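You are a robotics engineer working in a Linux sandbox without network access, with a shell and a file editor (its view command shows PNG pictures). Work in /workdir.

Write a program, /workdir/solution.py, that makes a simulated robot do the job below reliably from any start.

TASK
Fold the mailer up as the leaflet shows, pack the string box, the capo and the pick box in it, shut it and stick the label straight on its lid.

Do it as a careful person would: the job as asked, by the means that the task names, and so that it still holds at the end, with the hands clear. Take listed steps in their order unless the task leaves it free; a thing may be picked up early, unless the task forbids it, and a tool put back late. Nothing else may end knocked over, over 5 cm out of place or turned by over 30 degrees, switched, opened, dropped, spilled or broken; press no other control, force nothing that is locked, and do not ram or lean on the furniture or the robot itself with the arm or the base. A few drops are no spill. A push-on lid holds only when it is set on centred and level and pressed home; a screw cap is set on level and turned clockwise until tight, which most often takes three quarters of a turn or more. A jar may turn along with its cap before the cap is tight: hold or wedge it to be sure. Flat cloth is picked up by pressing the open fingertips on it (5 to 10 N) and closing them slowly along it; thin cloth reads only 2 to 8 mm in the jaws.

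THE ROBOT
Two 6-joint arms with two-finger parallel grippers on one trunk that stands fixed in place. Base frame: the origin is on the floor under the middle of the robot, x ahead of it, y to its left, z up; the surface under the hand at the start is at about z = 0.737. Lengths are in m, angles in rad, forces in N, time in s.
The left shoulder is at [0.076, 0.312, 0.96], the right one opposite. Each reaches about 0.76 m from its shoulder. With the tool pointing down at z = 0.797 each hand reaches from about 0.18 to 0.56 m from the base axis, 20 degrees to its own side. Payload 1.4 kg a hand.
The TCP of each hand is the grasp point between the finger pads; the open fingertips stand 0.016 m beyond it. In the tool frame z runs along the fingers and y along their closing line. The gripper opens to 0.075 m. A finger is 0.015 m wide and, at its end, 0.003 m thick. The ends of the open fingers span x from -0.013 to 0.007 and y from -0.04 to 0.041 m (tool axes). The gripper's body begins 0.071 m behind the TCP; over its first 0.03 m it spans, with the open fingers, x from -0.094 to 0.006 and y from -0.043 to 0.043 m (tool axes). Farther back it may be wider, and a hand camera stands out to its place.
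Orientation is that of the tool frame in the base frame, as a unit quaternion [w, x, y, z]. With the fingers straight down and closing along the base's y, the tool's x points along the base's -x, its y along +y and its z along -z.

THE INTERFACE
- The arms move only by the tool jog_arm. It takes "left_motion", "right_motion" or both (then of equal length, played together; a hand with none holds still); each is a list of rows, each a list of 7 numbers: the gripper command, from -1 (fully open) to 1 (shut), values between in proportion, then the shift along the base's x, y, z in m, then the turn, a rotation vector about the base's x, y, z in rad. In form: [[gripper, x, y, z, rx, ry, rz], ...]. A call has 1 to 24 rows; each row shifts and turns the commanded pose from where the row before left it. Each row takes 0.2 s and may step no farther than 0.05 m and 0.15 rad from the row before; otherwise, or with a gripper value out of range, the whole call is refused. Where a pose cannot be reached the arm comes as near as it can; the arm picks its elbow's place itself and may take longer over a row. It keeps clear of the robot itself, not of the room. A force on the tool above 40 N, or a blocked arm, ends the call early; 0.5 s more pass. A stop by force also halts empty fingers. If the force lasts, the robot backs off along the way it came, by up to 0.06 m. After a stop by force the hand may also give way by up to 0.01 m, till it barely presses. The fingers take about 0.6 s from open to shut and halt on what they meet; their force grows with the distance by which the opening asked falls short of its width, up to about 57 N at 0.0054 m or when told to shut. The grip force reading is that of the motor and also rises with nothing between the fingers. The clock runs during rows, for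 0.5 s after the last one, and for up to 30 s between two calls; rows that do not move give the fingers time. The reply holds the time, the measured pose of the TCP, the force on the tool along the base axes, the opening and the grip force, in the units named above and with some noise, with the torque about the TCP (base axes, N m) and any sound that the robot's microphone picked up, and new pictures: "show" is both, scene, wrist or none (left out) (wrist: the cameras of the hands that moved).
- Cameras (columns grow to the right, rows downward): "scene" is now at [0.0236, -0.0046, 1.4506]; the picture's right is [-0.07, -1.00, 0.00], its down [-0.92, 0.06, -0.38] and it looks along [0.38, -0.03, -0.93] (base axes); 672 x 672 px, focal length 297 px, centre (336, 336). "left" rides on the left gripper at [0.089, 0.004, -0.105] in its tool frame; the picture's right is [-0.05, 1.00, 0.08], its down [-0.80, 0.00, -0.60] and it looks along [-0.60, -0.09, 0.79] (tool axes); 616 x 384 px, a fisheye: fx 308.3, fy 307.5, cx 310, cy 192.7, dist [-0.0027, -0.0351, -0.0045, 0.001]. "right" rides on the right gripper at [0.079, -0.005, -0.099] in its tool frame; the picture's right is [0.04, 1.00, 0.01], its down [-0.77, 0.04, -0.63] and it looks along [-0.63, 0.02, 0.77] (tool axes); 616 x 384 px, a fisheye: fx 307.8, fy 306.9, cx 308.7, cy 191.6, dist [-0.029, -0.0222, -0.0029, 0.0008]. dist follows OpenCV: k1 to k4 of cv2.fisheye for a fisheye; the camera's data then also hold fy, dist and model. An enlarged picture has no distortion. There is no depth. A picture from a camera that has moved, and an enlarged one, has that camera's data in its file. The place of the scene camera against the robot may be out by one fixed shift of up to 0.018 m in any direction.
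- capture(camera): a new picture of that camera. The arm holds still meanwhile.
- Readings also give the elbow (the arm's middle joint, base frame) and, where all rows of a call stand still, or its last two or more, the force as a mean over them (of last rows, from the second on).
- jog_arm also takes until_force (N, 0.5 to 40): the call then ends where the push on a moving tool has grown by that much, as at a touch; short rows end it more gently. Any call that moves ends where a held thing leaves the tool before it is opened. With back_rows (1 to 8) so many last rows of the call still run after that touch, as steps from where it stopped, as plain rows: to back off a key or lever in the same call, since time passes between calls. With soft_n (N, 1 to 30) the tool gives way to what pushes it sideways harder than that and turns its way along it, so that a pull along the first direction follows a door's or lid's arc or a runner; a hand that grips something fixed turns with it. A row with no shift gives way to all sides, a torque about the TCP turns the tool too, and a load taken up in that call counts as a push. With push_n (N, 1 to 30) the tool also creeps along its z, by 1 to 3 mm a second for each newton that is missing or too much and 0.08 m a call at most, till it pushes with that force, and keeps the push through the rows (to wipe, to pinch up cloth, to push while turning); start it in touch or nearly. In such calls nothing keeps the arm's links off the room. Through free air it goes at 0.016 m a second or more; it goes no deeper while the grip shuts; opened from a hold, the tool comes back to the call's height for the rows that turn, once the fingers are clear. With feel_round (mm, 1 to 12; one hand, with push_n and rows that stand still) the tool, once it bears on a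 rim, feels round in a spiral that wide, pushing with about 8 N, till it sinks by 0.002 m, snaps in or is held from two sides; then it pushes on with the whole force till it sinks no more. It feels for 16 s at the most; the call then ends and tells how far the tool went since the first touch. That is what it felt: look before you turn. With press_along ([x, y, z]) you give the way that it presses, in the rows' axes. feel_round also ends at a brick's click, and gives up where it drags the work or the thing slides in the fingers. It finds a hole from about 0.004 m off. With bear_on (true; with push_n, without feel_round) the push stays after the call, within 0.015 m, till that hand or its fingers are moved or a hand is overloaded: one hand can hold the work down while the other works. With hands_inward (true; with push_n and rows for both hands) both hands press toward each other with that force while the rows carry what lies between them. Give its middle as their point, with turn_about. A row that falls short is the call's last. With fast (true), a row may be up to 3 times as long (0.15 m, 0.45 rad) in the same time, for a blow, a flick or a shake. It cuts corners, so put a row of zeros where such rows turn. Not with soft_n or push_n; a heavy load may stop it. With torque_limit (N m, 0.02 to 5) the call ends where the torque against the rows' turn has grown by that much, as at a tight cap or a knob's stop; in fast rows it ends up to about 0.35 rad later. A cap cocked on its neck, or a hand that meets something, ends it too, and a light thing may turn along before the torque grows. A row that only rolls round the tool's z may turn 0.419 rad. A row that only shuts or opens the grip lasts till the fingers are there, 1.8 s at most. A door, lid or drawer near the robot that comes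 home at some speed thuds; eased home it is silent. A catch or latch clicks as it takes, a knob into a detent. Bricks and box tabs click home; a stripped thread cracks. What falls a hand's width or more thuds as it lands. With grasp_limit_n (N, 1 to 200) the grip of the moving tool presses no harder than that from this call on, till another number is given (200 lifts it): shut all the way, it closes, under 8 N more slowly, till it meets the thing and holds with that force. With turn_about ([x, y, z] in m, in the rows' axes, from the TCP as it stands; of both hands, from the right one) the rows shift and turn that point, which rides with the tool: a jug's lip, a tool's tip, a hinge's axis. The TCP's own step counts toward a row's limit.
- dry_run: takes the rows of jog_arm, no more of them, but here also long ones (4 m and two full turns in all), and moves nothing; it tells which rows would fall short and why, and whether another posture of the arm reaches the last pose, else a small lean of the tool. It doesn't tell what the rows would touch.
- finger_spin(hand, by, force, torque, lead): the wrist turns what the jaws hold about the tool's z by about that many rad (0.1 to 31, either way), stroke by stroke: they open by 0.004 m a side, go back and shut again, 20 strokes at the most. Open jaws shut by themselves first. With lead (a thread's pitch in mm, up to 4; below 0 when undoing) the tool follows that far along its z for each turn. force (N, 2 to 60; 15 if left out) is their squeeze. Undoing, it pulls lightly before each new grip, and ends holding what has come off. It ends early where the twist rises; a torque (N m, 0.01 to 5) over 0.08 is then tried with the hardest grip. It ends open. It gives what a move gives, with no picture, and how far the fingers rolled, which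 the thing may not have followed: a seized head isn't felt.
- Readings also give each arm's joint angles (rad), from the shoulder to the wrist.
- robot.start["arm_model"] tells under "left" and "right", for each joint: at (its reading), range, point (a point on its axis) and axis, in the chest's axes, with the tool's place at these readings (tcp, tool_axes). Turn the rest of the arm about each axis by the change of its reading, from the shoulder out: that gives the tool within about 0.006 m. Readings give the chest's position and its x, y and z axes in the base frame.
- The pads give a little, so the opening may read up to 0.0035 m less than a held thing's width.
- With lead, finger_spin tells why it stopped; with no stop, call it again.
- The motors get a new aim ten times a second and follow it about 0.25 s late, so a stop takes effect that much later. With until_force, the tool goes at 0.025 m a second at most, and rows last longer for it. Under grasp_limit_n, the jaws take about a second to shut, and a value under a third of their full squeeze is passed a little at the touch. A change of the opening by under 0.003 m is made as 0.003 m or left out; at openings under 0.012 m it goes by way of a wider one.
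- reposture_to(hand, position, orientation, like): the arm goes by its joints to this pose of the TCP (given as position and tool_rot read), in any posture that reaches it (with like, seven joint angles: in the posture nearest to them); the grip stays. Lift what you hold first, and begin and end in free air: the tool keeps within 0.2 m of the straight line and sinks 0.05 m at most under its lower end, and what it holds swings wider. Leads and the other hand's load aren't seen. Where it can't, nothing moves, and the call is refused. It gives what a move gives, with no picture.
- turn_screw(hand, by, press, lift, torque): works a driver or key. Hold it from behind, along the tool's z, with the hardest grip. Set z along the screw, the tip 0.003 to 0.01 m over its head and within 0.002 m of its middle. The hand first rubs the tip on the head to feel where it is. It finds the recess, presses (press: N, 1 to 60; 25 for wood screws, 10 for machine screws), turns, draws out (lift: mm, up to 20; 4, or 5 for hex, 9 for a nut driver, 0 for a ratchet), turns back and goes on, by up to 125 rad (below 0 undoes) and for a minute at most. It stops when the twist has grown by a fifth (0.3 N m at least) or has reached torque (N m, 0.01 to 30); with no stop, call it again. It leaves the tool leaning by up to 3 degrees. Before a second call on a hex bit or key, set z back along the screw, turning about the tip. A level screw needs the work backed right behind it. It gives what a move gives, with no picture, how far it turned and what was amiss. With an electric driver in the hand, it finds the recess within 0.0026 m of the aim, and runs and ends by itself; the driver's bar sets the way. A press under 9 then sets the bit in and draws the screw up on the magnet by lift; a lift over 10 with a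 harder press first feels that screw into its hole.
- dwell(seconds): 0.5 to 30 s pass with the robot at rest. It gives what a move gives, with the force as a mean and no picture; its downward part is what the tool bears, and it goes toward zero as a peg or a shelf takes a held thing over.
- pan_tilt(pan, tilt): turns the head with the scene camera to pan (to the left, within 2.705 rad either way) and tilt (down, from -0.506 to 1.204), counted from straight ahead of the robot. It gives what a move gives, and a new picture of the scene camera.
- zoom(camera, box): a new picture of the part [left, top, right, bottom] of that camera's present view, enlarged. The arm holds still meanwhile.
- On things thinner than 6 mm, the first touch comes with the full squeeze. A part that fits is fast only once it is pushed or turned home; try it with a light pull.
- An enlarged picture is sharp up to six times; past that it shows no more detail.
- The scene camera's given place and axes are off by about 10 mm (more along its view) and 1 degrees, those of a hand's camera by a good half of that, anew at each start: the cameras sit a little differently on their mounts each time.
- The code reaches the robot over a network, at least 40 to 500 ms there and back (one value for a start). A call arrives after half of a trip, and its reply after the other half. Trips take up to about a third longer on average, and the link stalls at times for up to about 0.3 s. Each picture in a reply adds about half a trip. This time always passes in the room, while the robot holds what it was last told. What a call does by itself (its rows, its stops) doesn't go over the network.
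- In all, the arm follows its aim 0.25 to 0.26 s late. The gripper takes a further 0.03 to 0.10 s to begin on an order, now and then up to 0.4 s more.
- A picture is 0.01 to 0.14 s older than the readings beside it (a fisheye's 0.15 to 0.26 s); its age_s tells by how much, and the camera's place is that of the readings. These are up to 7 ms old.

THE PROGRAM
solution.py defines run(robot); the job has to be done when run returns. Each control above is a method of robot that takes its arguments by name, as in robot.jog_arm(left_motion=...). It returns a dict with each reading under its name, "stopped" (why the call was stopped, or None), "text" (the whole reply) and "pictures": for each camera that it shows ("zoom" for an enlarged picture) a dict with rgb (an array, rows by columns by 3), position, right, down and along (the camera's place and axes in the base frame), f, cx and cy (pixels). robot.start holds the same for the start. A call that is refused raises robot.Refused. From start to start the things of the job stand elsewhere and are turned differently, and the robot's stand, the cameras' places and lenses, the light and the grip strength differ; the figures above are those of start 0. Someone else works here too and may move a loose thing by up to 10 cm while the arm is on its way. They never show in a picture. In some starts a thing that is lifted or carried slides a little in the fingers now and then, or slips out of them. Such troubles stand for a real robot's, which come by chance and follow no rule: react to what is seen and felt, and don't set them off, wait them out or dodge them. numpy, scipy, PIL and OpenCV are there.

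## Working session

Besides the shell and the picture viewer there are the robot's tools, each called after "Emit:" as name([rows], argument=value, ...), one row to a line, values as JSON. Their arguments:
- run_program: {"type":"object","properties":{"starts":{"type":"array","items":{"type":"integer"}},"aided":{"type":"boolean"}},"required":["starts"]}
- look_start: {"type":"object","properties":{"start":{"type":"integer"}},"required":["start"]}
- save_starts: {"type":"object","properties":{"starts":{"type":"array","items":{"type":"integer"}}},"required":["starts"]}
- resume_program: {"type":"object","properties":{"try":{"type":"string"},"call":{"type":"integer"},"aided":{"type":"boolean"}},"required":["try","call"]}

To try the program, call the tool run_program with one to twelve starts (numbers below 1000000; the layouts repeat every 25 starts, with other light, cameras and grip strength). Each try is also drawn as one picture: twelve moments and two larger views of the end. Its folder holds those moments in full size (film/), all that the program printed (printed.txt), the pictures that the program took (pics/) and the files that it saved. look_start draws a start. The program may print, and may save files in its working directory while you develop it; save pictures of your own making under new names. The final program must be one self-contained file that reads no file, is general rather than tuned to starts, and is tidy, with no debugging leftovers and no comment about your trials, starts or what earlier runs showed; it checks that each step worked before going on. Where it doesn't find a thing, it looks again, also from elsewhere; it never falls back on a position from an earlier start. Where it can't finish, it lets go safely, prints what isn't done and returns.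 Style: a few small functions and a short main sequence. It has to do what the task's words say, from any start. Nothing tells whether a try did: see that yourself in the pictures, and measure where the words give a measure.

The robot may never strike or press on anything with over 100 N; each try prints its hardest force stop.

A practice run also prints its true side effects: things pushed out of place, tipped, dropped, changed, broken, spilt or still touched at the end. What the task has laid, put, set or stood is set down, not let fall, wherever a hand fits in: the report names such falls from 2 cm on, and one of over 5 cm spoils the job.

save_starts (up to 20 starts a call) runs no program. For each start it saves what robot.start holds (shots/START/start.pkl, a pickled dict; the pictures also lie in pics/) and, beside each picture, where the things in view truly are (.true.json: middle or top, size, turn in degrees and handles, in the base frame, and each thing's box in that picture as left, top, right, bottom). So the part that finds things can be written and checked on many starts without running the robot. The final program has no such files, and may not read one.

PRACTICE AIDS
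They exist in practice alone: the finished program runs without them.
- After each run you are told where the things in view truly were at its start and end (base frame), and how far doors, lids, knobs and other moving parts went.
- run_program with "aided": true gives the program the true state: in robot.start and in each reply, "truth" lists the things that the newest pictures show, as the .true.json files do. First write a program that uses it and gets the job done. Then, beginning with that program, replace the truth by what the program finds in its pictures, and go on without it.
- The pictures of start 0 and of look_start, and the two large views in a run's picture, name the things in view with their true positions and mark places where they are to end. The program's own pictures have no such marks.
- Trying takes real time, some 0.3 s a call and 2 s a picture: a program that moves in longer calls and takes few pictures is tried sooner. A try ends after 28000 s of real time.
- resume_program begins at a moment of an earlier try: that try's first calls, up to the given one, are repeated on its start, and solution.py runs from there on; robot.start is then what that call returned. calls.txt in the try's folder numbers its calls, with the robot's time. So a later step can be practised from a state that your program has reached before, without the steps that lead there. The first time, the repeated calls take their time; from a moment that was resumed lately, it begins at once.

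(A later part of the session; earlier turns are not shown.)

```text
truly, parts that move: mailer left inner wall turns from 90 (shut) to 0 (open) degrees: 0 at the start, -5.5 to 115.3 on the way, 90.9 at the end; mailer left wall top turns from 90 (shut) to 0 (open) degrees: 0 at the start, 0 to 157.5 on the way, 89.4 at the end; mailer left outer wall turns from 90 (shut) to 0 (open) degrees: 0 at the start, -2.6 to 91.1 on the way, 89.5 at the end; mailer left back ear turns from 90 (shut) to 0 (open) degrees: 0 at the start, -27.8 to 166.6 on the way, 89.6 at the end; mailer left front ear turns from 90 (shut) to 0 (open) degrees: -0 at the start, -44.4 to 168.3 on the way, 89.5 at the end; mailer right front ear turns from 90 (shut) to 0 (open) degrees: -0 at the start, -44.2 to 169.9 on the way, 89.5 at the end; mailer left lid wing turns from 90 (shut) to 0 (open) degrees: 0 at the start, 0 to 146.2 on the way, 87.8 at the end; mailer right inner wall turns from 90 (shut) to 0 (open) degrees: 0 at the start, -0.5 to 106.6 on the way, 98.4 at the end

start 118: the program ran to its end; ended at 1746 s after 800 calls; force stops 1, the hardest at 44 N; side effects: none; picture: runs/126_start118/film.png
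truly, at the start (base frame, m): mailer middle [0.471, -0.063, 0.741], turned -65.0 degrees; string box middle [0.53, 0.293, 0.755], turned -105.0 degrees; mailer inside top [0.475, -0.062, 0.742], turned -65.0 degrees; capo middle [0.607, 0.278, 0.755], turned -101.0 degrees; pick box middle [0.68, 0.264, 0.755], turned -98.0 degrees; label middle [0.443, -0.354, 0.814], turned -101.0 degrees; label feeder middle [0.48, -0.361, 0.777], turned -101.0 degrees; empty can middle [0.007, -0.605, 0.958], turned 166.0 degrees; sandwich press switch middle [0.456, -0.766, 0.927], turned to -7.0 degrees (shut -7.0, open 7.0); empty can middle [-0.076, -0.585, 0.958], turned 166.0 degrees; mailer right front ear middle [0.444, -0.211, 0.741], turned to -0.0 degrees (shut 90.0, open 0.0); clock reset key middle [0.416, 0.775, 0.787], slid to -0.0 (shut 0.0, open 0.003); white player clock key middle [0.363, 0.803, 0.79], slid to -0.0 (shut 0.0, open 0.003); black player clock key middle [0.469, 0.748, 0.79], slid to -0.0 (shut 0.0, open 0.003); chess clock middle [0.416, 0.775, 0.754], turned 153.0 degrees; mailer right inner wall middle [0.552, -0.232, 0.741], turned to 0.0 degrees (shut 90.0, open 0.0)
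truly, at the end (base frame, m): mailer middle [0.411, -0.001, 0.741], turned -74.0 degrees; mailer inside top [0.415, 0.0, 0.742], turned -74.0 degrees; pick box middle [0.387, 0.049, 0.753], turned -163.0 degrees; label middle [0.421, -0.02, 0.795], turned -75.0 degrees; empty can middle [0.007, -0.605, 0.958], turned 166.0 degrees; label feeder middle [0.48, -0.361, 0.777], turned -101.0 degrees; empty can middle [-0.076, -0.585, 0.958], turned 166.0 degrees; mailer right front ear middle [0.403, -0.102, 0.767], turned to 89.5 degrees (shut 90.0, open 0.0); black player clock key middle [0.469, 0.748, 0.79], slid to -0.0 (shut 0.0, open 0.003); chess clock middle [0.416, 0.775, 0.754], turned 153.0 degrees; mailer right wall top middle [0.437, -0.093, 0.796], turned to 81.4 degrees (shut 90.0, open 0.0); mailer right outer wall middle [0.437, -0.096, 0.768], turned to 89.6 degrees (shut 90.0, open 0.0); mailer right inner wall middle [0.435, -0.089, 0.77], turned to 97.8 degrees (shut 90.0, open 0.0); mailer right lid wing middle [0.434, -0.086, 0.773], turned to 88.9 degrees (shut 90.0, open 0.0)
truly, parts that move: sandwich press switch turns from -7 (shut) to 7 (open) degrees: -7 at the start, -7 to -7 on the way, -7 at the end; mailer right front ear turns from 90 (shut) to 0 (open) degrees: -0 at the start, -24.7 to 167.5 on the way, 89.5 at the end; clock reset key slides from 0 (shut) to 3 (open) mm: -0 at the start, -0 to -0 on the way, -0 at the end; white player clock key slides from 0 (shut) to 3 (open) mm: -0 at the start, -0 to -0 on the way, -0 at the end; black player clock key slides from 0 (shut) to 3 (open) mm: -0 at the start, -0 to -0 on the way, -0 at the end; mailer right inner wall turns from 90 (shut) to 0 (open) degrees: 0 at the start,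 -5.8 to 107.6 on the way, 97.8 at the end; mailer left inner wall turns from 90 (shut) to 0 (open) degrees: 0 at the start, -1.2 to 111.9 on the way, 90.6 at the end; mailer front wall turns from 90 (shut) to 0 (open) degrees: 0 at the start, 0 to 145.1 on the way, 89.1 at the end

start 119: the program ran to its end; ended at 1827 s after 837 calls; force stops 0; side effects: none; picture: runs/126_start119/film.png
truly, at the start (base frame, m): mailer middle [0.423, 0.12, 0.751], turned -76.0 degrees; string box middle [0.355, 0.494, 0.765], turned -85.0 degrees; mailer inside top [0.427, 0.121, 0.753], turned -76.0 degrees; capo middle [0.437, 0.506, 0.765], turned -81.0 degrees; pick box middle [0.504, 0.537, 0.764], turned -59.0 degrees; label middle [0.516, -0.172, 0.825], turned -78.0 degrees; mailer right front ear middle [0.367, -0.02, 0.751], turned to -0.0 degrees (shut 90.0, open 0.0); mailer front wall middle [0.337, 0.099, 0.751], turned to 0.0 degrees (shut 90.0, open 0.0); mailer right outer wall middle [0.453, -0.003, 0.751], turned to 0.0 degrees (shut 90.0, open 0.0); mailer right wall top middle [0.46, -0.033, 0.751], turned to 0.0 degrees (shut 90.0, open 0.0); mailer right inner wall middle [0.467, -0.062, 0.751], turned to 0.0 degrees (shut 90.0, open 0.0); mailer left front ear middle [0.309, 0.218, 0.751], turned to -0.0 degrees (shut 90.0, open 0.0); mailer left outer wall middle [0.393, 0.242, 0.751], turned to 0.0 degrees (shut 90.0, open 0.0); mailer right back ear middle [0.537, 0.022, 0.751], turned to 0.0 degrees (shut 90.0, open 0.0); mailer back wall middle [0.509, 0.141, 0.751], turned to -0.0 degrees (shut 90.0, open 0.0); spares tray middle [0.437, 0.506, 0.755], turned -81.0 degrees
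truly, at the end (base frame, m): mailer middle [0.394, -0.182, 0.751], turned -90.0 degrees; mailer inside top [0.398, -0.182, 0.753], turned -90.0 degrees; label middle [0.401, -0.2, 0.806], turned -91.0 degrees; mailer right wall top middle [0.393, -0.277, 0.807], turned to 82.2 degrees (shut 90.0, open 0.0); mailer right lid wing middle [0.393, -0.27, 0.784], turned to 88.9 degrees (shut 90.0, open 0.0); mailer right outer wall middle [0.393, -0.281, 0.779], turned to 89.5 degrees (shut 90.0, open 0.0); mailer right inner wall middle [0.393, -0.274, 0.78], turned to 97.0 degrees (shut 90.0, open 0.0); empty can middle [0.21, -0.562, 0.971], turned -171.0 degrees; mailer front wall middle [0.332, -0.182, 0.778], turned to 89.4 degrees (shut 90.0, open 0.0); mailer lid middle [0.394, -0.182, 0.804], turned to 91.1 degrees (shut 90.0, open 0.0); mailer tuck flap middle [0.335, -0.182, 0.777], turned to 88.4 degrees (shut 90.0, open 0.0); empty can middle [0.127, -0.576, 0.971], turned -171.0 degrees; mailer back wall middle [0.455, -0.183, 0.779], turned to 91.1 degrees (shut 90.0, open 0.0); spares tray middle [0.437, 0.506, 0.755], turned -81.0 degrees; mailer left wall top middle [0.394, -0.087, 0.806], turned to 91.4 degrees (shut 90.0, open 0.0); mailer left lid wing middle [0.394, -0.095, 0.784], turned to 88.9 degrees (shut 90.0, open 0.0)
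truly, parts that move: mailer right front ear turns from 90 (shut) to 0 (open) degrees: -0 at the start, -72 to 165 on the way, 89.5 at the end; mailer front wall turns from 90 (shut) to 0 (open) degrees: 0 at the start, 0 to 158.9 on the way, 89.4 at the end; mailer right outer wall turns from 90 (shut) to 0 (open) degrees: 0 at the start, 0 to 90.5 on the way, 89.5 at the end; mailer right wall top turns from 90 (shut) to 0 (open) degrees: 0 at the start, -0.3 to 147.7 on the way, 82.2 at the end; mailer right inner wall turns from 90 (shut) to 0 (open) degrees: 0 at the start, 0 to 106.5 on the way, 97 at the end; mailer left front ear turns from 90 (shut) to 0 (open) degrees: -0 at the start, -72 to 162.6 on the way, 89.5 at the end; mailer left outer wall turns from 90 (shut) to 0 (open) degrees: 0 at the start, -1.7 to 90.5 on the way, 89.5 at the end; mailer right back ear turns from 90 (shut) to 0 (open) degrees: 0 at the start, -58.3 to 163.8 on the way, 89.6 at the end

start 120: the program ran to its end; ended at 1503 s after 805 calls; force stops 1, the hardest at 40 N; side effects: none; picture: runs/126_start120/film.png
truly, at the start (base frame, m): mailer middle [0.49, 0.081, 0.744], turned -136.0 degrees; string box middle [0.479, 0.417, 0.757], turned -100.0 degrees; mailer inside top [0.493, 0.078, 0.745], turned -136.0 degrees; capo middle [0.57, 0.406, 0.759], turned -97.0 degrees; pick box middle [0.633, 0.38, 0.758], turned 87.0 degrees; label middle [0.498, -0.262, 0.817], turned -97.0 degrees; mailer right inner wall middle [0.357, -0.05, 0.744], turned to 0.0 degrees (shut 90.0, open 0.0); mailer right wall top middle [0.378, -0.029, 0.744], turned to 0.0 degrees (shut 90.0, open 0.0); mailer right front ear middle [0.342, 0.058, 0.744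], turned to -0.0 degrees (shut 90.0, open 0.0); mailer right outer wall middle [0.4, -0.007, 0.744], turned to 0.0 degrees (shut 90.0, open 0.0); mailer right back ear middle [0.464, -0.067, 0.744], turned to 0.0 degrees (shut 90.0, open 0.0); mailer front wall middle [0.428, 0.144, 0.744], turned to 0.0 degrees (shut 90.0, open 0.0); clock reset key middle [0.23, 0.814, 0.782], slid to -0.0 (shut 0.0, open 0.003); white player clock key middle [0.179, 0.816, 0.784], slid to -0.0 (shut 0.0, open 0.003); mailer back wall middle [0.553, 0.017, 0.744], turned to -0.0 degrees (shut 90.0, open 0.0); mailer right lid wing middle [0.538, -0.122, 0.744], turned to 0.0 degrees (shut 90.0, open 0.0)
truly, at the end (base frame, m): mailer middle [0.428, 0.0, 0.744], turned -74.0 degrees; pick box middle [0.4, 0.05, 0.756], turned 17.0 degrees; label middle [0.434, -0.016, 0.799], turned -74.0 degrees; empty can middle [0.093, -0.572, 0.963], turned 175.0 degrees; empty can middle [0.008, -0.565, 0.963], turned 175.0 degrees; label feeder middle [0.536, -0.266, 0.78], turned -97.0 degrees; mailer right front ear middle [0.42, -0.101, 0.77], turned to 89.5 degrees (shut 90.0, open 0.0); mailer right wall top middle [0.453, -0.092, 0.799], turned to 83.5 degrees (shut 90.0, open 0.0); mailer right outer wall middle [0.454, -0.095, 0.772], turned to 89.5 degrees (shut 90.0, open 0.0); chess clock middle [0.23, 0.814, 0.753], turned 177.0 degrees; mailer right inner wall middle [0.452, -0.088, 0.773], turned to 95.7 degrees (shut 90.0, open 0.0); mailer right lid wing middle [0.451, -0.084, 0.776], turned to 88.9 degrees (shut 90.0, open 0.0); mailer front wall middle [0.368, -0.017, 0.771], turned to 89.3 degrees (shut 90.0, open 0.0); mailer tuck flap middle [0.371, -0.016, 0.77],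 turned to 88.5 degrees (shut 90.0, open 0.0); spares tray middle [0.57, 0.406, 0.748], turned -97.0 degrees; cookery book middle [0.25, -0.652, 0.604], turned 175.0 degrees
truly, parts that move: mailer right inner wall turns from 90 (shut) to 0 (open) degrees: 0 at the start, -2.7 to 106.5 on the way, 95.7 at the end; mailer right wall top turns from 90 (shut) to 0 (open) degrees: 0 at the start, -0.3 to 156.8 on the way, 83.5 at the end; mailer right front ear turns from 90 (shut) to 0 (open) degrees: -0 at the start, -31.5 to 167.6 on the way, 89.5 at the end; mailer right outer wall turns from 90 (shut) to 0 (open) degrees: 0 at the start, 0 to 90.5 on the way, 89.5 at the end; mailer right back ear turns from 90 (shut) to 0 (open) degrees: 0 at the start, -27.8 to 169.5 on the way, 89.6 at the end; mailer front wall turns from 90 (shut) to 0 (open) degrees: 0 at the start, 0 to 147.6 on the way, 89.3 at the end; clock reset key slides from 0 (shut) to 3 (open) mm: -0 at the start, -0 to -0 on the way, -0 at the end; white player clock key slides from 0 (shut) to 3 (open) mm: -0 at the start, -0 to -0 on the way, -0 at the end

start 121: the program ran to its end; ended at 1507 s after 746 calls; force stops 0; side effects: none; picture: runs/126_start121/film.png
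truly, at the start (base frame, m): mailer middle [0.44, 0.008, 0.739], turned -47.0 degrees; string box middle [0.489, 0.391, 0.753], turned -101.0 degrees; mailer inside top [0.443, 0.011, 0.74], turned -47.0 degrees; capo middle [0.568, 0.38, 0.753], turned -98.0 degrees; pick box middle [0.64, 0.364, 0.753], turned -59.0 degrees; label middle [0.48, -0.263, 0.812], turned -100.0 degrees; black player clock key middle [0.288, 0.745, 0.782], slid to -0.0 (shut 0.0, open 0.003); clock reset key middle [0.237, 0.761, 0.779], slid to -0.0 (shut 0.0, open 0.003); white player clock key middle [0.186, 0.777, 0.782], slid to -0.0 (shut 0.0, open 0.003); chess clock middle [0.237, 0.761, 0.749], turned 163.0 degrees; empty can middle [0.07, -0.607, 0.957], turned 174.0 degrees; label feeder middle [0.518, -0.269, 0.775], turned -100.0 degrees; empty can middle [-0.014, -0.597, 0.957], turned 174.0 degrees; sandwich press switch middle [0.537, -0.707, 0.925], turned to -7.0 degrees (shut -7.0, open 7.0); mailer right front ear middle [0.459, -0.141, 0.739], turned to -0.0 degrees (shut 90.0, open 0.0); spares tray middle [0.568, 0.38, 0.743], turned -98.0 degrees
truly, at the end (base frame, m): mailer middle [0.432, 0.0, 0.739], turned -75.0 degrees; mailer inside top [0.436, 0.001, 0.74], turned -75.0 degrees; label middle [0.445, -0.014, 0.794], turned -75.0 degrees; empty can middle [0.07, -0.607, 0.957], turned 174.0 degrees; black player clock key middle [0.288, 0.745, 0.782], slid to -0.0 (shut 0.0, open 0.003); empty can middle [-0.014, -0.597, 0.957], turned 174.0 degrees; label feeder middle [0.518, -0.269, 0.775], turned -99.0 degrees; chess clock middle [0.237, 0.761, 0.749], turned 163.0 degrees; mailer right front ear middle [0.424, -0.101, 0.765], turned to 89.5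 degrees (shut 90.0, open 0.0); mailer right wall top middle [0.457, -0.092, 0.794], turned to 83.5 degrees (shut 90.0, open 0.0); mailer right outer wall middle [0.458, -0.095, 0.767], turned to 89.5 degrees (shut 90.0, open 0.0); mailer right inner wall middle [0.456, -0.088, 0.768], turned to 95.7 degrees (shut 90.0, open 0.0); mailer right lid wing middle [0.455, -0.084, 0.771], turned to 88.9 degrees (shut 90.0, open 0.0); spares tray middle [0.569, 0.38, 0.743], turned -98.0 degrees
truly, parts that move: black player clock key slides from 0 (shut) to 3 (open) mm: -0 at the start, -0 to -0 on the way, -0 at the end; clock reset key slides from 0 (shut) to 3 (open) mm: -0 at the start, -0 to -0 on the way, -0 at the end; white player clock key slides from 0 (shut) to 3 (open) mm: -0 at the start, -0 to -0 on the way, -0 at the end; sandwich press switch turns from -7 (shut) to 7 (open) degrees: -7 at the start, -7 to -7 on the way, -7 at the end; mailer right front ear turns from 90 (shut) to 0 (open) degrees: -0 at the start, -71.2 to 168.6 on the way, 89.5 at the end; mailer left inner wall turns from 90 (shut) to 0 (open) degrees: 0 at the start, -3.3 to 111.3 on the way, 88 at the end; mailer left wall top turns from 90 (shut) to 0 (open) degrees: 0 at the start, 0 to 157.2 on the way, 91.4 at the end; mailer left back ear turns from 90 (shut) to 0 (open) degrees: 0 at the start, -45.9 to 165.5 on the way, 89.5 at the end

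start 123: the program ran to its end; ended at 1639 s after 826 calls; force stops 1, the hardest at 45 N; side effects: none; picture: runs/126_start123/film.png
truly, at the start (base frame, m): mailer middle [0.414, -0.147, 0.738], turned -119.0 degrees; string box middle [0.437, 0.191, 0.75], turned -104.0 degrees; mailer inside top [0.417, -0.149, 0.739], turned -119.0 degrees; capo middle [0.519, 0.175, 0.752], turned -101.0 degrees; pick box middle [0.593, 0.142, 0.751], turned 8.0 degrees; label middle [0.387, -0.447, 0.811], turned -103.0 degrees; mailer front wall middle [0.336, -0.104, 0.738], turned to 0.0 degrees (shut 90.0, open 0.0); mailer right front ear middle [0.278, -0.211, 0.738], turned to -0.0 degrees (shut 90.0, open 0.0); black player clock key middle [0.269, 0.617, 0.782], slid to -0.0 (shut 0.0, open 0.003); mailer right outer wall middle [0.353, -0.257, 0.738], turned to 0.0 degrees (shut 90.0, open 0.0); mailer right wall top middle [0.338, -0.284, 0.738], turned to 0.0 degrees (shut 90.0, open 0.0); clock reset key middle [0.215, 0.628, 0.78], slid to -0.0 (shut 0.0, open 0.003); mailer right inner wall middle [0.323, -0.311, 0.738], turned to 0.0 degrees (shut 90.0, open 0.0); mailer left front ear middle [0.396, 0.002, 0.738], turned to -0.0 degrees (shut 90.0, open 0.0); white player clock key middle [0.161, 0.64, 0.782], slid to -0.0 (shut 0.0, open 0.003); chess clock middle [0.215, 0.628, 0.749], turned 168.0 degrees
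truly, at the end (base frame, m): mailer middle [0.413, -0.043, 0.738], turned -77.0 degrees; string box middle [0.418, -0.097, 0.748], turned 12.0 degrees; mailer inside top [0.416, -0.042, 0.739], turned -77.0 degrees; capo middle [0.406, -0.041, 0.751], turned 12.0 degrees; pick box middle [0.38, 0.008, 0.749], turned 13.0 degrees; label middle [0.423, -0.057, 0.792], turned -77.0 degrees; black player clock key middle [0.269, 0.617, 0.782], slid to -0.0 (shut 0.0, open 0.003); clock reset key middle [0.215, 0.628, 0.78], slid to -0.0 (shut 0.0, open 0.003); chess clock middle [0.215, 0.628, 0.749], turned 168.0 degrees; label feeder middle [0.424, -0.455, 0.774], turned -103.0 degrees; empty can middle [-0.046, -0.75, 0.955], turned 169.0 degrees; empty can middle [-0.129, -0.734, 0.955], turned 169.0 degrees; mailer right front ear middle [0.4, -0.143, 0.764], turned to 89.6 degrees (shut 90.0, open 0.0)
truly, parts that move: mailer front wall turns from 90 (shut) to 0 (open) degrees: 0 at the start, 0 to 147.9 on the way, 89.1 at the end; mailer right front ear turns from 90 (shut) to 0 (open) degrees: -0 at the start, -32.7 to 172 on the way, 89.6 at the end; black player clock key slides from 0 (shut) to 3 (open) mm: -0 at the start, -0 to -0 on the way, -0 at the end; mailer right outer wall turns from 90 (shut) to 0 (open) degrees: 0 at the start, 0 to 90.6 on the way, 89.5 at the end; mailer right wall top turns from 90 (shut) to 0 (open) degrees: 0 at the start, -0.2 to 157.3 on the way, 82.8 at the end; clock reset key slides from 0 (shut) to 3 (open) mm: -0 at the start, -0 to -0 on the way, -0 at the end; mailer right inner wall turns from 90 (shut) to 0 (open) degrees: 0 at the start, -5.1 to 107.6 on the way, 96.4 at the end; mailer left front ear turns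 from 90 (shut) to 0 (open) degrees: -0 at the start, -33.5 to 166 on the way, 89.5 at the end
```

```bash
cd /workdir && cp -r src old/src_126 && python3 dev/sum.py 126 2>&1 | tail -80
```

```text
== 126_start104 ok t=1764 real 3051 cpu 333 MB 315 | moves 12 | packing×3
    727 slip; 778 cost63; 785 cost67
== 126_start108 ok t=1874 real 3091 cpu 363 MB 366 | moves 19 | squaring mailer up×2 packing×5
    435 cost57t; 635 slip; 680 slip; 681 packing: fingers are empty; 723 packing: fingers are empty
== 126_start110 ok t=1458 real 2849 cpu 358 MB 311 | moves 4 | packing×3
    360 cost50; 414 STOP; 653 slip
== 126_start111 FAILED sticking the label on: Trouble('shutting the lid does not work') t=1855 real 34 | moves 9 | squaring mailer up×2 packing×3 shutting lid×10
    389 slip; 463 topR=82~100; 692 cost49; 699 cost50; 716 tuck=71~90; 857 slip
== 126_start114 ok t=1515 real 2899 cpu 356 MB 280 | moves 10 | squaring mailer up×2 packing×3
    714 slip; 731 wingL=89~69
== 126_start115 ok t=1453 real 2677 cpu 322 MB 316 | moves 6 | packing×3
    656 slip; 657 slip; 674 wingR=89~57
== 126_start116 FAILED sticking the label on: Trouble('the arms do not get clear') t=1663 real 2831 cp | moves 7 | back×4 front×3 squaring mailer up×2 left front ear in×2 packing×3
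    821 sticking label on: arms have no room for a move
== 126_start118 ok t=1722 real 2897 cpu 300 MB 320 | moves 10 | squaring mailer up×3 packing×5
    531 packing: a finger comes down on something; 568 packing: it is not seen where it was; 766 STOP
== 126_start119 ok t=1804 real 3161 cpu 346 MB 282 | moves 11 | squaring mailer up×2 packing×4
    412 innerL=97~-0,topL=82~30; 530 packing: it is not seen where it was; 740 wingL=89~68; 759 lid=78~90; 773 lid=77~90; 787 lid=77~90
== 126_start120 ok t=1481 real 2638 cpu 262 MB 368 | moves 8 | squaring mailer up×2 packing×4
    467 STOP; 538 topR=82~1; 558 packing: it is not seen where it was; 730 slip
== 126_start121 ok t=1485 real 2934 cpu 401 MB 341 | moves 6 | left front ear in×2 packing×4
    421 cost48; 516 slip; 517 packing: fingers are empty; 687 wingL=89~71
== 126_start123 ok t=1617 real 2789 cpu 301 MB 370 | moves 10 | squaring mailer up×3 packing×4
    594 packing: a finger comes down on something; 749 slip; 790 STOP
```

```bash
cd /workdir && wc src/*.py && cat src/m_main.py && cat src/k_lid.py
```

```text
    74    327   2184 src/a_geo.py
    85    652   4528 src/b_model.py
   166   1219   8596 src/c_arm.py
   390   2878  22137 src/d_world.py
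   300   1944  16262 src/e_rig.py
   201   1491  11465 src/f_find.py
   315   2087  15482 src/g_hold.py
   200   1461  11022 src/h_walls.py
   161   1127   9316 src/i_sides.py
   111    727   5637 src/j_pack.py
   167   1089   8556 src/k_lid.py
    78    396   3639 src/l_label.py
    44    225   1992 src/m_main.py
  2292  15623 120816 total
# ---------------------------------------------------------------- the job

def square_up(rig, wish, within):
    """Bring the mailer, if need be, this near (x, y, yaw) to the best place for what comes next."""
    goal = PLACES[place_dislikes(rig, wish).argmin()]

    def is_square(tries):
        look(rig)
        return (np.cos(rig.world.place() - goal) > np.cos(A(within) * (1 + tries / 2))).all()
    if not is_square(0):
        persist(rig, "squaring the mailer up", lambda _: shift_mailer(rig, goal), is_square)


def steps():
    yield "finding the things", get_bearings
    yield "turning the blank", partial(square_up, wish=FOR_WALLS, within=(1, 1, 0.52))
    yield "lifting the back wall", partial(raise_wall, wall="back", least=44)
    for wall in FORE:
        yield f"raising the {wall} wall", partial(raise_wall, wall=wall, least=83)
    yield "squaring the mailer up", partial(square_up, wish=FOR_SIDES, within=(0.025, 0.035, 0.11))
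    for wall in FORE:
        yield f"keeping the {wall} wall up", partial(raise_wall, wall=wall, least=77)
    for hand, wall in product(HANDS, FORE):
        yield f"folding the {hand} {wall} ear in", partial(fold_ear, hand=hand, wall=wall)
    for hand in HANDS:
        yield f"folding the {hand} side wall", partial(fold_side, hand=hand)
    yield "packing the string box, the capo and the pick box", pack
    yield "squaring the mailer up again", partial(square_up, wish=FOR_LID, within=(0.06, 0.06, 0.25))
    yield "folding the lid's flaps", fold_flaps
    yield "shutting the lid", shut_lid
    yield "sticking the label on", label_lid
    yield "keeping the lid shut", shut_lid


def run(robot):
    rig, to_do = Rig(robot), list(steps())
    try:
        while to_do:
            to_do[0][1](rig)
            del to_do[0]
    except (Trouble, robot.Refused) as trouble:
        with suppress(Trouble, robot.Refused):
            let_go(rig)
        print(f"Stopped: {trouble}. Not done: {', '.join(what for what, _ in to_do)}.")
# ---------------------------------------------------------------- the lid

LID = ["lid", "tuck", "wingL", "wingR"]
LID_TOP = 57        # the shut lid's height (mm)


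def backstop(rig, hand):
    """The plan by which a hand stands its shut fingers on the table right behind the back wall."""
    s, options = SIDE[hand], []
    for u, tilt, away, far in product((38, 48), (44, 52), (0.02, 0.15), ((0.08, 0.035, 0), (0.045, 0.025, 0.05), (0, 0.02, 0.07))):
        hold = pressing(rig.at(s * u, 74, 1), tilted(rig, (s, away), tilt, (0, -1)), 10)
        near = [hold[0].moved(rig.world.box()[0] @ (A(far) * [s, 1, 1])), hold[0].moved(rig.way(s, 0.4) * 0.01)]
        options.append(((u - 38) / 10 + 5 * away + 30 * far[2], Way(near=near, hold=hold[1:])))
    return options, rig.world.card(["back"])


def wing_options(rig, hand, wanted):
    """Ways to take a wing of the standing lid by its faces from above and bend it in, swinging the mailer round the backstop to meet it."""
    name, s = "wing" + END[hand], SIDE[hand]
    wing, start, pivot = crease(rig, name, 198), rig.world.angle(name), Hinge(rig.at(-s * 43, 64), s * UP, rig.way(s, 0))
    for lean, swing in product((50, 58, 65), (4, 10, 16)):
        def held(angle, gap=0.0):
            return Pose(wing.at(29, angle), wing.tool(angle, -s * lean, s), gap)
        yield (lean - 50) / 3 + (swing / 8) ** 2, Way(
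            pinch=[held(start, 0.04).back(0.05), held(start, 0.04), held(start)],
            bend=[pivot.turned(held(angle), turn) for angle, turn in np.linspace((start, 0), (wanted, swing), 8)[1:]],
            leave=[held(90), held(90, 0.03), held(90, 0.03).back(0.06)])


def tuck_options(rig, hand, wanted):
    """Ways to take the tuck flap by its faces and bend it forward."""
    s, a, b = SIDE[hand], rig.world.angle("lid"), rig.world.angle("tuck")
    for u, lean, camera, peak in product((0, s * 25), (0, 15, 30, 42), (1, -1), wanted - A([0, 9, 18])):
        lid = crease(rig, "lid", u)

        def held(angle, bend, radius=27, gap=0.0):
            return Pose(lid.next(119.5, angle).at(radius, angle + bend), lid.tool(angle + bend, s * lean, camera), gap)
        yield (lean / 30) ** 2 + (wanted - peak) / 4 + abs(u) / 50, Way(
            pinch=[held(a, b, 75, 0.05), held(a, b, gap=0.05), held(a, b)],
            bend=[held(*angles) for angles in np.linspace((a, b), (-6, peak), 6)[1:]],
            leave=[held(0, 0.58 * peak, radius, gap) for radius, gap in ((27, 0), (27, 0.04), (75, 0.04))])


def fold_flap(rig, hand, name, options, peak, least):
    """Bend a wing or the tuck flap until it stays at the least angle."""
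    world = rig.world
    world.release(name)

    def step(tries):
        way = set_to(rig, FOR_LID, hand, lambda: ((options(rig, hand, peak + 5 * tries), world.card(LID)), backstop(rig, OTHER[hand])))
        pinch(rig, hand, way.pinch, 0.02)
        rig.move({hand: way.bend}, step=0.015, wait=22)
        rig.move({hand: way.leave}, step=0.02)
        world.expect(**{name: least + 4})

    def is_bent(tries):
        look(rig, {name: range(0, 111, 4)})
        return world.angle(name) > least - 2 * tries
    persist(rig, f"folding the lid's {'tuck flap' if name == 'tuck' else hand + ' wing'}", step, is_bent)


def nearer_hand(rig):
    return LEFT if rig.at(0, 0)[1] > -0.02 else RIGHT


def crease_options(rig, hand):
    """Ways to push the bent tuck flap on under the lid with one finger, till both fingers have the fold between them."""
    s, a, b = SIDE[hand], rig.world.angle("lid"), min(rig.world.angle("tuck"), 60)
    lid, tense, end = crease(rig, "lid", -s * 40), np.clip(45, a, a + 20), max(26, a - 15)
    # The lid is tipped first: only its spring keeps the flap from running away under the finger.
    stages = [(a, b, 10, 0.055, 0), *np.linspace((tense, b + 10, 10, 0.055, 0.5), (end, 124, end - 19, 0.042, 3.5), 4)]
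    for lean, camera in product((0, 12, 24, 34), (1, -1)):
        push = [Pose(lid.next(119.5, angle).at(36, angle + bend, -CARD / 2) - gap / 2 * lid.along(tool + 90),
                     lid.tool(tool, s * lean, camera), gap, -force * lid.along(angle + 8)) for angle, bend, tool, gap, force in stages]
        yield (lean / 20) ** 2, Way(near=[push[0].moved(-far * lid.along(min(a + b, 75) + 110)) for far in (0.06, 0.007)], push=push,
                                    leave=[push[-1].eased(gap=0.06), push[-1].back(0.08, gap=OPEN)])


def crease_tuck(rig, gap):
    """Squeeze the tuck flap against the lid; the narrower the gap, the farther it stays bent."""
    world, hand = rig.world, nearer_hand(rig)
    way = set_to(rig, FOR_LID, hand, lambda: ((crease_options(rig, hand), world.card(LID)), backstop(rig, OTHER[hand])))
    rig.move({hand: way.near})
    rig.settle(hand)
    rig.track(hand, way.push, 0.016)
    rig.move({hand: [rig.goal[hand].moved(gap=gap)]}, wait=22, grasp_limit_n=200)
    rig.trim[hand] *= 0
    rig.push(hand, way.leave, step=0.015)
    world.expect(lid=max(15, world.angle("lid") - 10), tuck=88)


def shut_options(rig, hand):
    """Ways to take the lid by its front fold, steer the tuck flap in behind the front wall and press the lid home with one finger."""
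    lid, start = crease(rig, "lid", 0), rig.world.angle("lid")
    for lean, camera, tilt in product((0, 12, 24, 34), (1, -1), (39, 32)):
        def fork(angle, tool, gap):
            return Pose(lid.at(90, angle, -CARD / 2) + gap / 2 * lid.along(tool + 90), lid.tool(tool, SIDE[hand] * lean, camera), gap)
        seat, home = fork(start, max(start - 38, -8), 0.042), fork(91, 0, 0.06)
        yield (lean / 20) ** 2 + (39 - tilt) / 2, Way(
            near=[seat.back(0.08), seat.back(0.015)], lower=[seat, fork(56, 22, 0.04)], insert=[fork(56, 22, 0.029), fork(77, tilt, 0.029)],
            home=[fork(78, 18, 0.036), fork(81, 0, 0.06), home], leave=[home.moved(UP * 0.07)])


def lead_lid_down(rig):
    world, hand = rig.world, nearer_hand(rig)
    way = make_room(rig, lambda: {hand: (list(shut_options(rig, hand)), world.card(LID + ["front"]))}, FOR_LID)[hand]
    rig.travel({hand: way[0]})
    check_mailer(rig)
    rig.move({hand: way.near}, grasp_limit_n=200)
    rig.settle(hand)
    rig.track(hand, way.lower)
    if np.linalg.norm(rig.miss(hand)) > 0.01:
        raise Trouble("the lid catches on a wall")
    rig.move({hand: way.insert[:1]}, wait=3)
    rig.track(hand, way.insert + way.home)
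    rig.move({hand: [way.home[-1].moved(force=-9 * UP)]}, step=0.012, wait=15)
    rig.trim[hand] *= 0
    rig.move({hand: way.leave}, step=0.02)
    world.expect(lid=89)


def is_flush(rig):
    """Whether the lid lies flush, so that a dark slit runs all along each of its sides."""
    view = rig.close_view(rig.at(0, 0), 0.15)
    across = A([[rig.at(s * u, v, LID_TOP) for u in np.arange(75, 103, 0.5)] for s, v in product((-1, 1), range(-45, 46, 5))])
    light = sample(whiteness(view.rgb), view.project(across))
    return np.percentile((np.minimum(light[:, :-16], light[:, 16:]) - light[:, 8:-8]).max(1), 10) > 0.35


def press_lid(rig, spots, force):
    """Press on these spots (u, v) of the lid, one after the other."""
    hand, options = nearer_hand(rig), []
    for tilt, R in LEANS[::3]:
        presses = [pressing(rig.at(*spot, LID_TOP), R, force)[k] for spot in spots for k in (0, 1, 2, 1, 0)]
        options.append(((tilt / 25) ** 2, [presses[0].moved(UP * 0.04)] + presses))
    way = rig.best({hand: (options, rig.world.card(LID))})[hand]
    rig.travel({hand: way[0]})
    rig.move({hand: way}, step=0.007)


def fold_flaps(rig):
    for hand in (RIGHT, LEFT):
        fold_flap(rig, hand, "wing" + END[hand], wing_options, 155, 82)
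    fold_flap(rig, nearer_hand(rig), "tuck", tuck_options, 105, 38)


def shut_lid(rig):
    """Shut the lid unless it is shut. Its tuck flap is to stay short of a right angle, for it holds by springing against the front wall."""
    world = rig.world

    def step(tries):
        if world.angle("lid") > 66:
            press_lid(rig, [(0, -50)], 12)
        elif tries % 2 and (tries > 2 or world.angle("tuck") > 68):
            lead_lid_down(rig)
        else:
            crease_tuck(rig, 0.024 - 0.002 * tries)

    def is_shut(_):
        look(rig, {"lid": range(0, 93, 3), "tuck": range(40, 104, 7)})
        return is_flush(rig)
    look(rig)
    if world.angle("lid") < 66 or not is_flush(rig):
        world.release("lid", "tuck")
        if world.angle("lid") < 66 or not is_shut(0):
            persist(rig, "shutting the lid", step, is_shut, 8)
        world.fix(back=90, lid=90, tuck=90, wingL=90, wingR=90)
```

```bash
cd /workdir && cat src/l_label.py && ./tr 126_start111 660 | cut -c1-260
```

```text
# ---------------------------------------------------------------- the label

LABEL_U = 17        # where the leaflet has the label (mm)


def peel_options(label):
    """Ways to take the label by the end that juts out from the feeder."""
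    edge = Hinge(label.middle - 0.025 * label.axes[:, 0], label.axes[:, 1], -label.axes[:, 0])
    for angle, lean in product((35, 40, 44, 48, 52), (0, -8, 8, 16, 24, 32, 40)):
        grip = Pose(edge.at(5, 35), edge.tool(angle, lean, -1))
        ready = grip.moved(gap=0.062 * np.sin(rad(angle)))
        yield ((angle - 35) / 4) ** 2 + abs(lean) / 4, Way(
            near=[ready.back(0.04), ready.back(0.003)], take=[grip.moved(gap=0.02), grip], peel=[grip.moved(UP * 0.1)])


def lay_options(rig, grip, label):
    """Ways to lay the held label on the lid, far end first, and to draw the fingers off its near end."""
    square = rig.world.box()[0] @ rot(UP * np.pi / 2) @ label.axes.T @ grip.R
    for tilt in (50, 42, 34):
        R = rot(rig.way(1, 0) * (rad(tilt) - np.arctan2(square[:, 2] @ rig.way(0, 1), -square[2, 2]))) @ square
        lay = [Pose(rig.at(LABEL_U, 46 - r * np.cos(a), LID_TOP + r * np.sin(a)), R) for a, r in np.linspace((rad(92 - tilt), 77), (rad(4), 73), 6)]
        free = lay[-1].moved(R[:, 1] * np.sign(R[2, 1]) * 0.006, gap=0.012)
        yield (50 - tilt) / 4, Way(near=[lay[0].moved(UP * h) for h in (0.07, 0.015)], lay=lay, open=[free],
                                   leave=[free.moved(rig.way(0, -1) * 0.044), free.moved(rig.way(0, -1) * 0.044 + UP * 0.03)])


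def peel_label(rig, way):
    label = rig.obstacles["label"]

    def is_on_feeder():
        return is_near(find_label(rig.view(RIGHT), label.middle * LEVEL + rig.at(0, 0) * UP, 0.1), label)
    rig.travel({RIGHT: way[0]})
    make_sure(rig, is_on_feeder(), label.middle)
    rig.move({RIGHT: way.near}, step=0.012)
    rig.settle(RIGHT)
    with suppress(Trouble):     # the pinch may jolt the arm
        rig.move({RIGHT: way.take}, wait=4, grasp_limit_n=200)
    rig.move({RIGHT: way.take[-1:] + way.peel}, step=0.006)
    rig.realign()
    if rig.gap(RIGHT) < 0.0001 and is_on_feeder():
        raise Trouble("it stays on the feeder")


def stick_label(rig):
    world, things = rig.world, rig.obstacles
    label, feeder = things.pop("label"), things.pop("feeder")
    try:
        peel = rig.best({RIGHT: (list(peel_options(label)), world.card())})[RIGHT]
    finally:
        things.update(label=label, feeder=feeder)

    def plans():
        return {RIGHT: (list(lay_options(rig, peel.take[-1], label)), world.card(LID + ["front"])),
                LEFT: (pin_options(rig, [(0, LABEL_U, 25)], 6, LID_TOP), world.card())}
    make_room(rig, plans, FOR_LID)
    peel_label(rig, peel)
    world.find(rig.close_view(rig.at(0, 0), 0.25))
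    ways = rig.best(plans())
    rig.travel({RIGHT: ways[RIGHT][0]}, 0.07)
    rig.move({RIGHT: ways[RIGHT].near}, step=0.012)
    rig.settle(RIGHT)
    rig.move({RIGHT: ways[RIGHT].lay}, step=0.005)
    rig.travel({LEFT: ways[LEFT][0]})
    take_hold(rig, {LEFT: ways[LEFT]})
    rig.move({RIGHT: ways[RIGHT].open}, wait=3)
    rig.move({RIGHT: ways[RIGHT].leave}, step=0.005)


def label_lid(rig):
    def is_on(_):
        shut_lid(rig)
        if find_label(rig.close_view(rig.at(0, 0), 0.16), rig.at(0, 0, LID_TOP) - UP * LABEL_HEIGHT, 0.13):
            return True
        note_label(rig, locate(rig, "label", rig.obstacles["label"].middle))
    is_on(0)
    persist(rig, "sticking the label on", lambda _: stick_label(rig), is_on)
    press_lid(rig, [(LABEL_U + u, v) for v, u in product((38, 19, 0, -19, -38), (-17, 17))], 5)
    rig.park()
660 peak err [ 5 0 -1] lid=82 tuck=96 wingL=89 wingR=89
661 done F26/3 err [13 -5 -1] 
663 look (0.343 0.006 -85) innerL=89~96 wingL=89~82
664 flush True lid None ~89
665 look (0.343 0.005 -85) innerL=89~96
666 flush True lid None ~90
668 - sticking the label on 0
668 here inf -> goal (0.43 -0.14 -82) dislike 11
668 MOVE to (0.415 -0.110 -82) 
676 done F7/5 err [1 0 2] 
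680 MOVE to (0.430 -0.140 -82) 
688 done F7/5 
692 look (0.430 -0.143 -82) tuck=81~90
692 plan 49 13s r[ 17 -11 179] t54@-120 c@-19 | l[17 25 75] t55@172 c@-143
711 done F8/4 err [-5 -2 2] back=91 front=91 lid=85 tuck=62
716 look (0.435 -0.144 -82) tuck=71~90
717 flush False lid None ~90
719 flush False lid None ~56
719 - shutting the lid 0
737 peak err [-11 0 0] back=90 lid=47 tuck=128
738 done F13/3 err [-11 0 0] lid=49 tuck=82
743 flush False lid None ~49
743 - shutting the lid 1
762 peak err [-23 -3 1] lid=87 tuck=44
763 done F3/12 err [-22 -3 1] lid=55 tuck=64
765 look (0.463 -0.143 -81) tuck=64~57
766 flush False lid None ~55
766 - shutting the lid 2
783 peak err [-18 -2 0] lid=50 tuck=108
784 done F14/3 err [-18 -2 0] tuck=82
789 flush False lid None ~50
789 - shutting the lid 3
809 peak err [-21 -3 0] lid=87 tuck=41
810 done F2/16 err [-20 -3 0] lid=56 tuck=64
813 flush False lid None ~55
813 - shutting the lid 4
813 here inf -> goal (0.39 -0.00 -90) dislike 0
813 MOVE to (0.420 -0.030 -87) 
824 done F5/6 err [-5 0 -2] 
828 MOVE to (0.390 -0.000 -90) 
838 done F7/7 err [-5 2 -1] 
857 ! stopped in row 4 (right hand): the held thing left the tool; the commanded pose is now the []
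859 peak err [-8 -5 0] TILT 4 lid=48 tuck=152
860 done F12/4 err [-7 -5 0] tuck=89
867 flush False lid None ~46
867 - shutting the lid 5
883 peak err [-23 -8 2] lid=87 tuck=40
884 done F19/2 err [-20 -8 1] lid=56 tuck=67
887 flush False lid None ~57
887 - shutting the lid 6
902 peak err [-10 3 -1] lid=48 tuck=156
903 done F3/11 err [-10 3 -1] tuck=92
908 flush False lid None ~48
908 - shutting the lid 7
926 peak err [-25 0 1] front=84 lid=74 topR=84 tuck=85
927 done F29/3 err [-22 -1 1] front=89 lid=55 tuck=92
930 flush False lid None ~54
930 ERROR FAILED sticking the label on: Trouble('shutting the lid does not work') [('label_lid', 2266), ('persist', 1538), ('is_on', 2261), ('shut_lid', 2187), ('persist'
930 END FAILED sticking the label on: Trouble('shutting the lid does not work') t=1855 real 3405 cpu 363 MB 312
```

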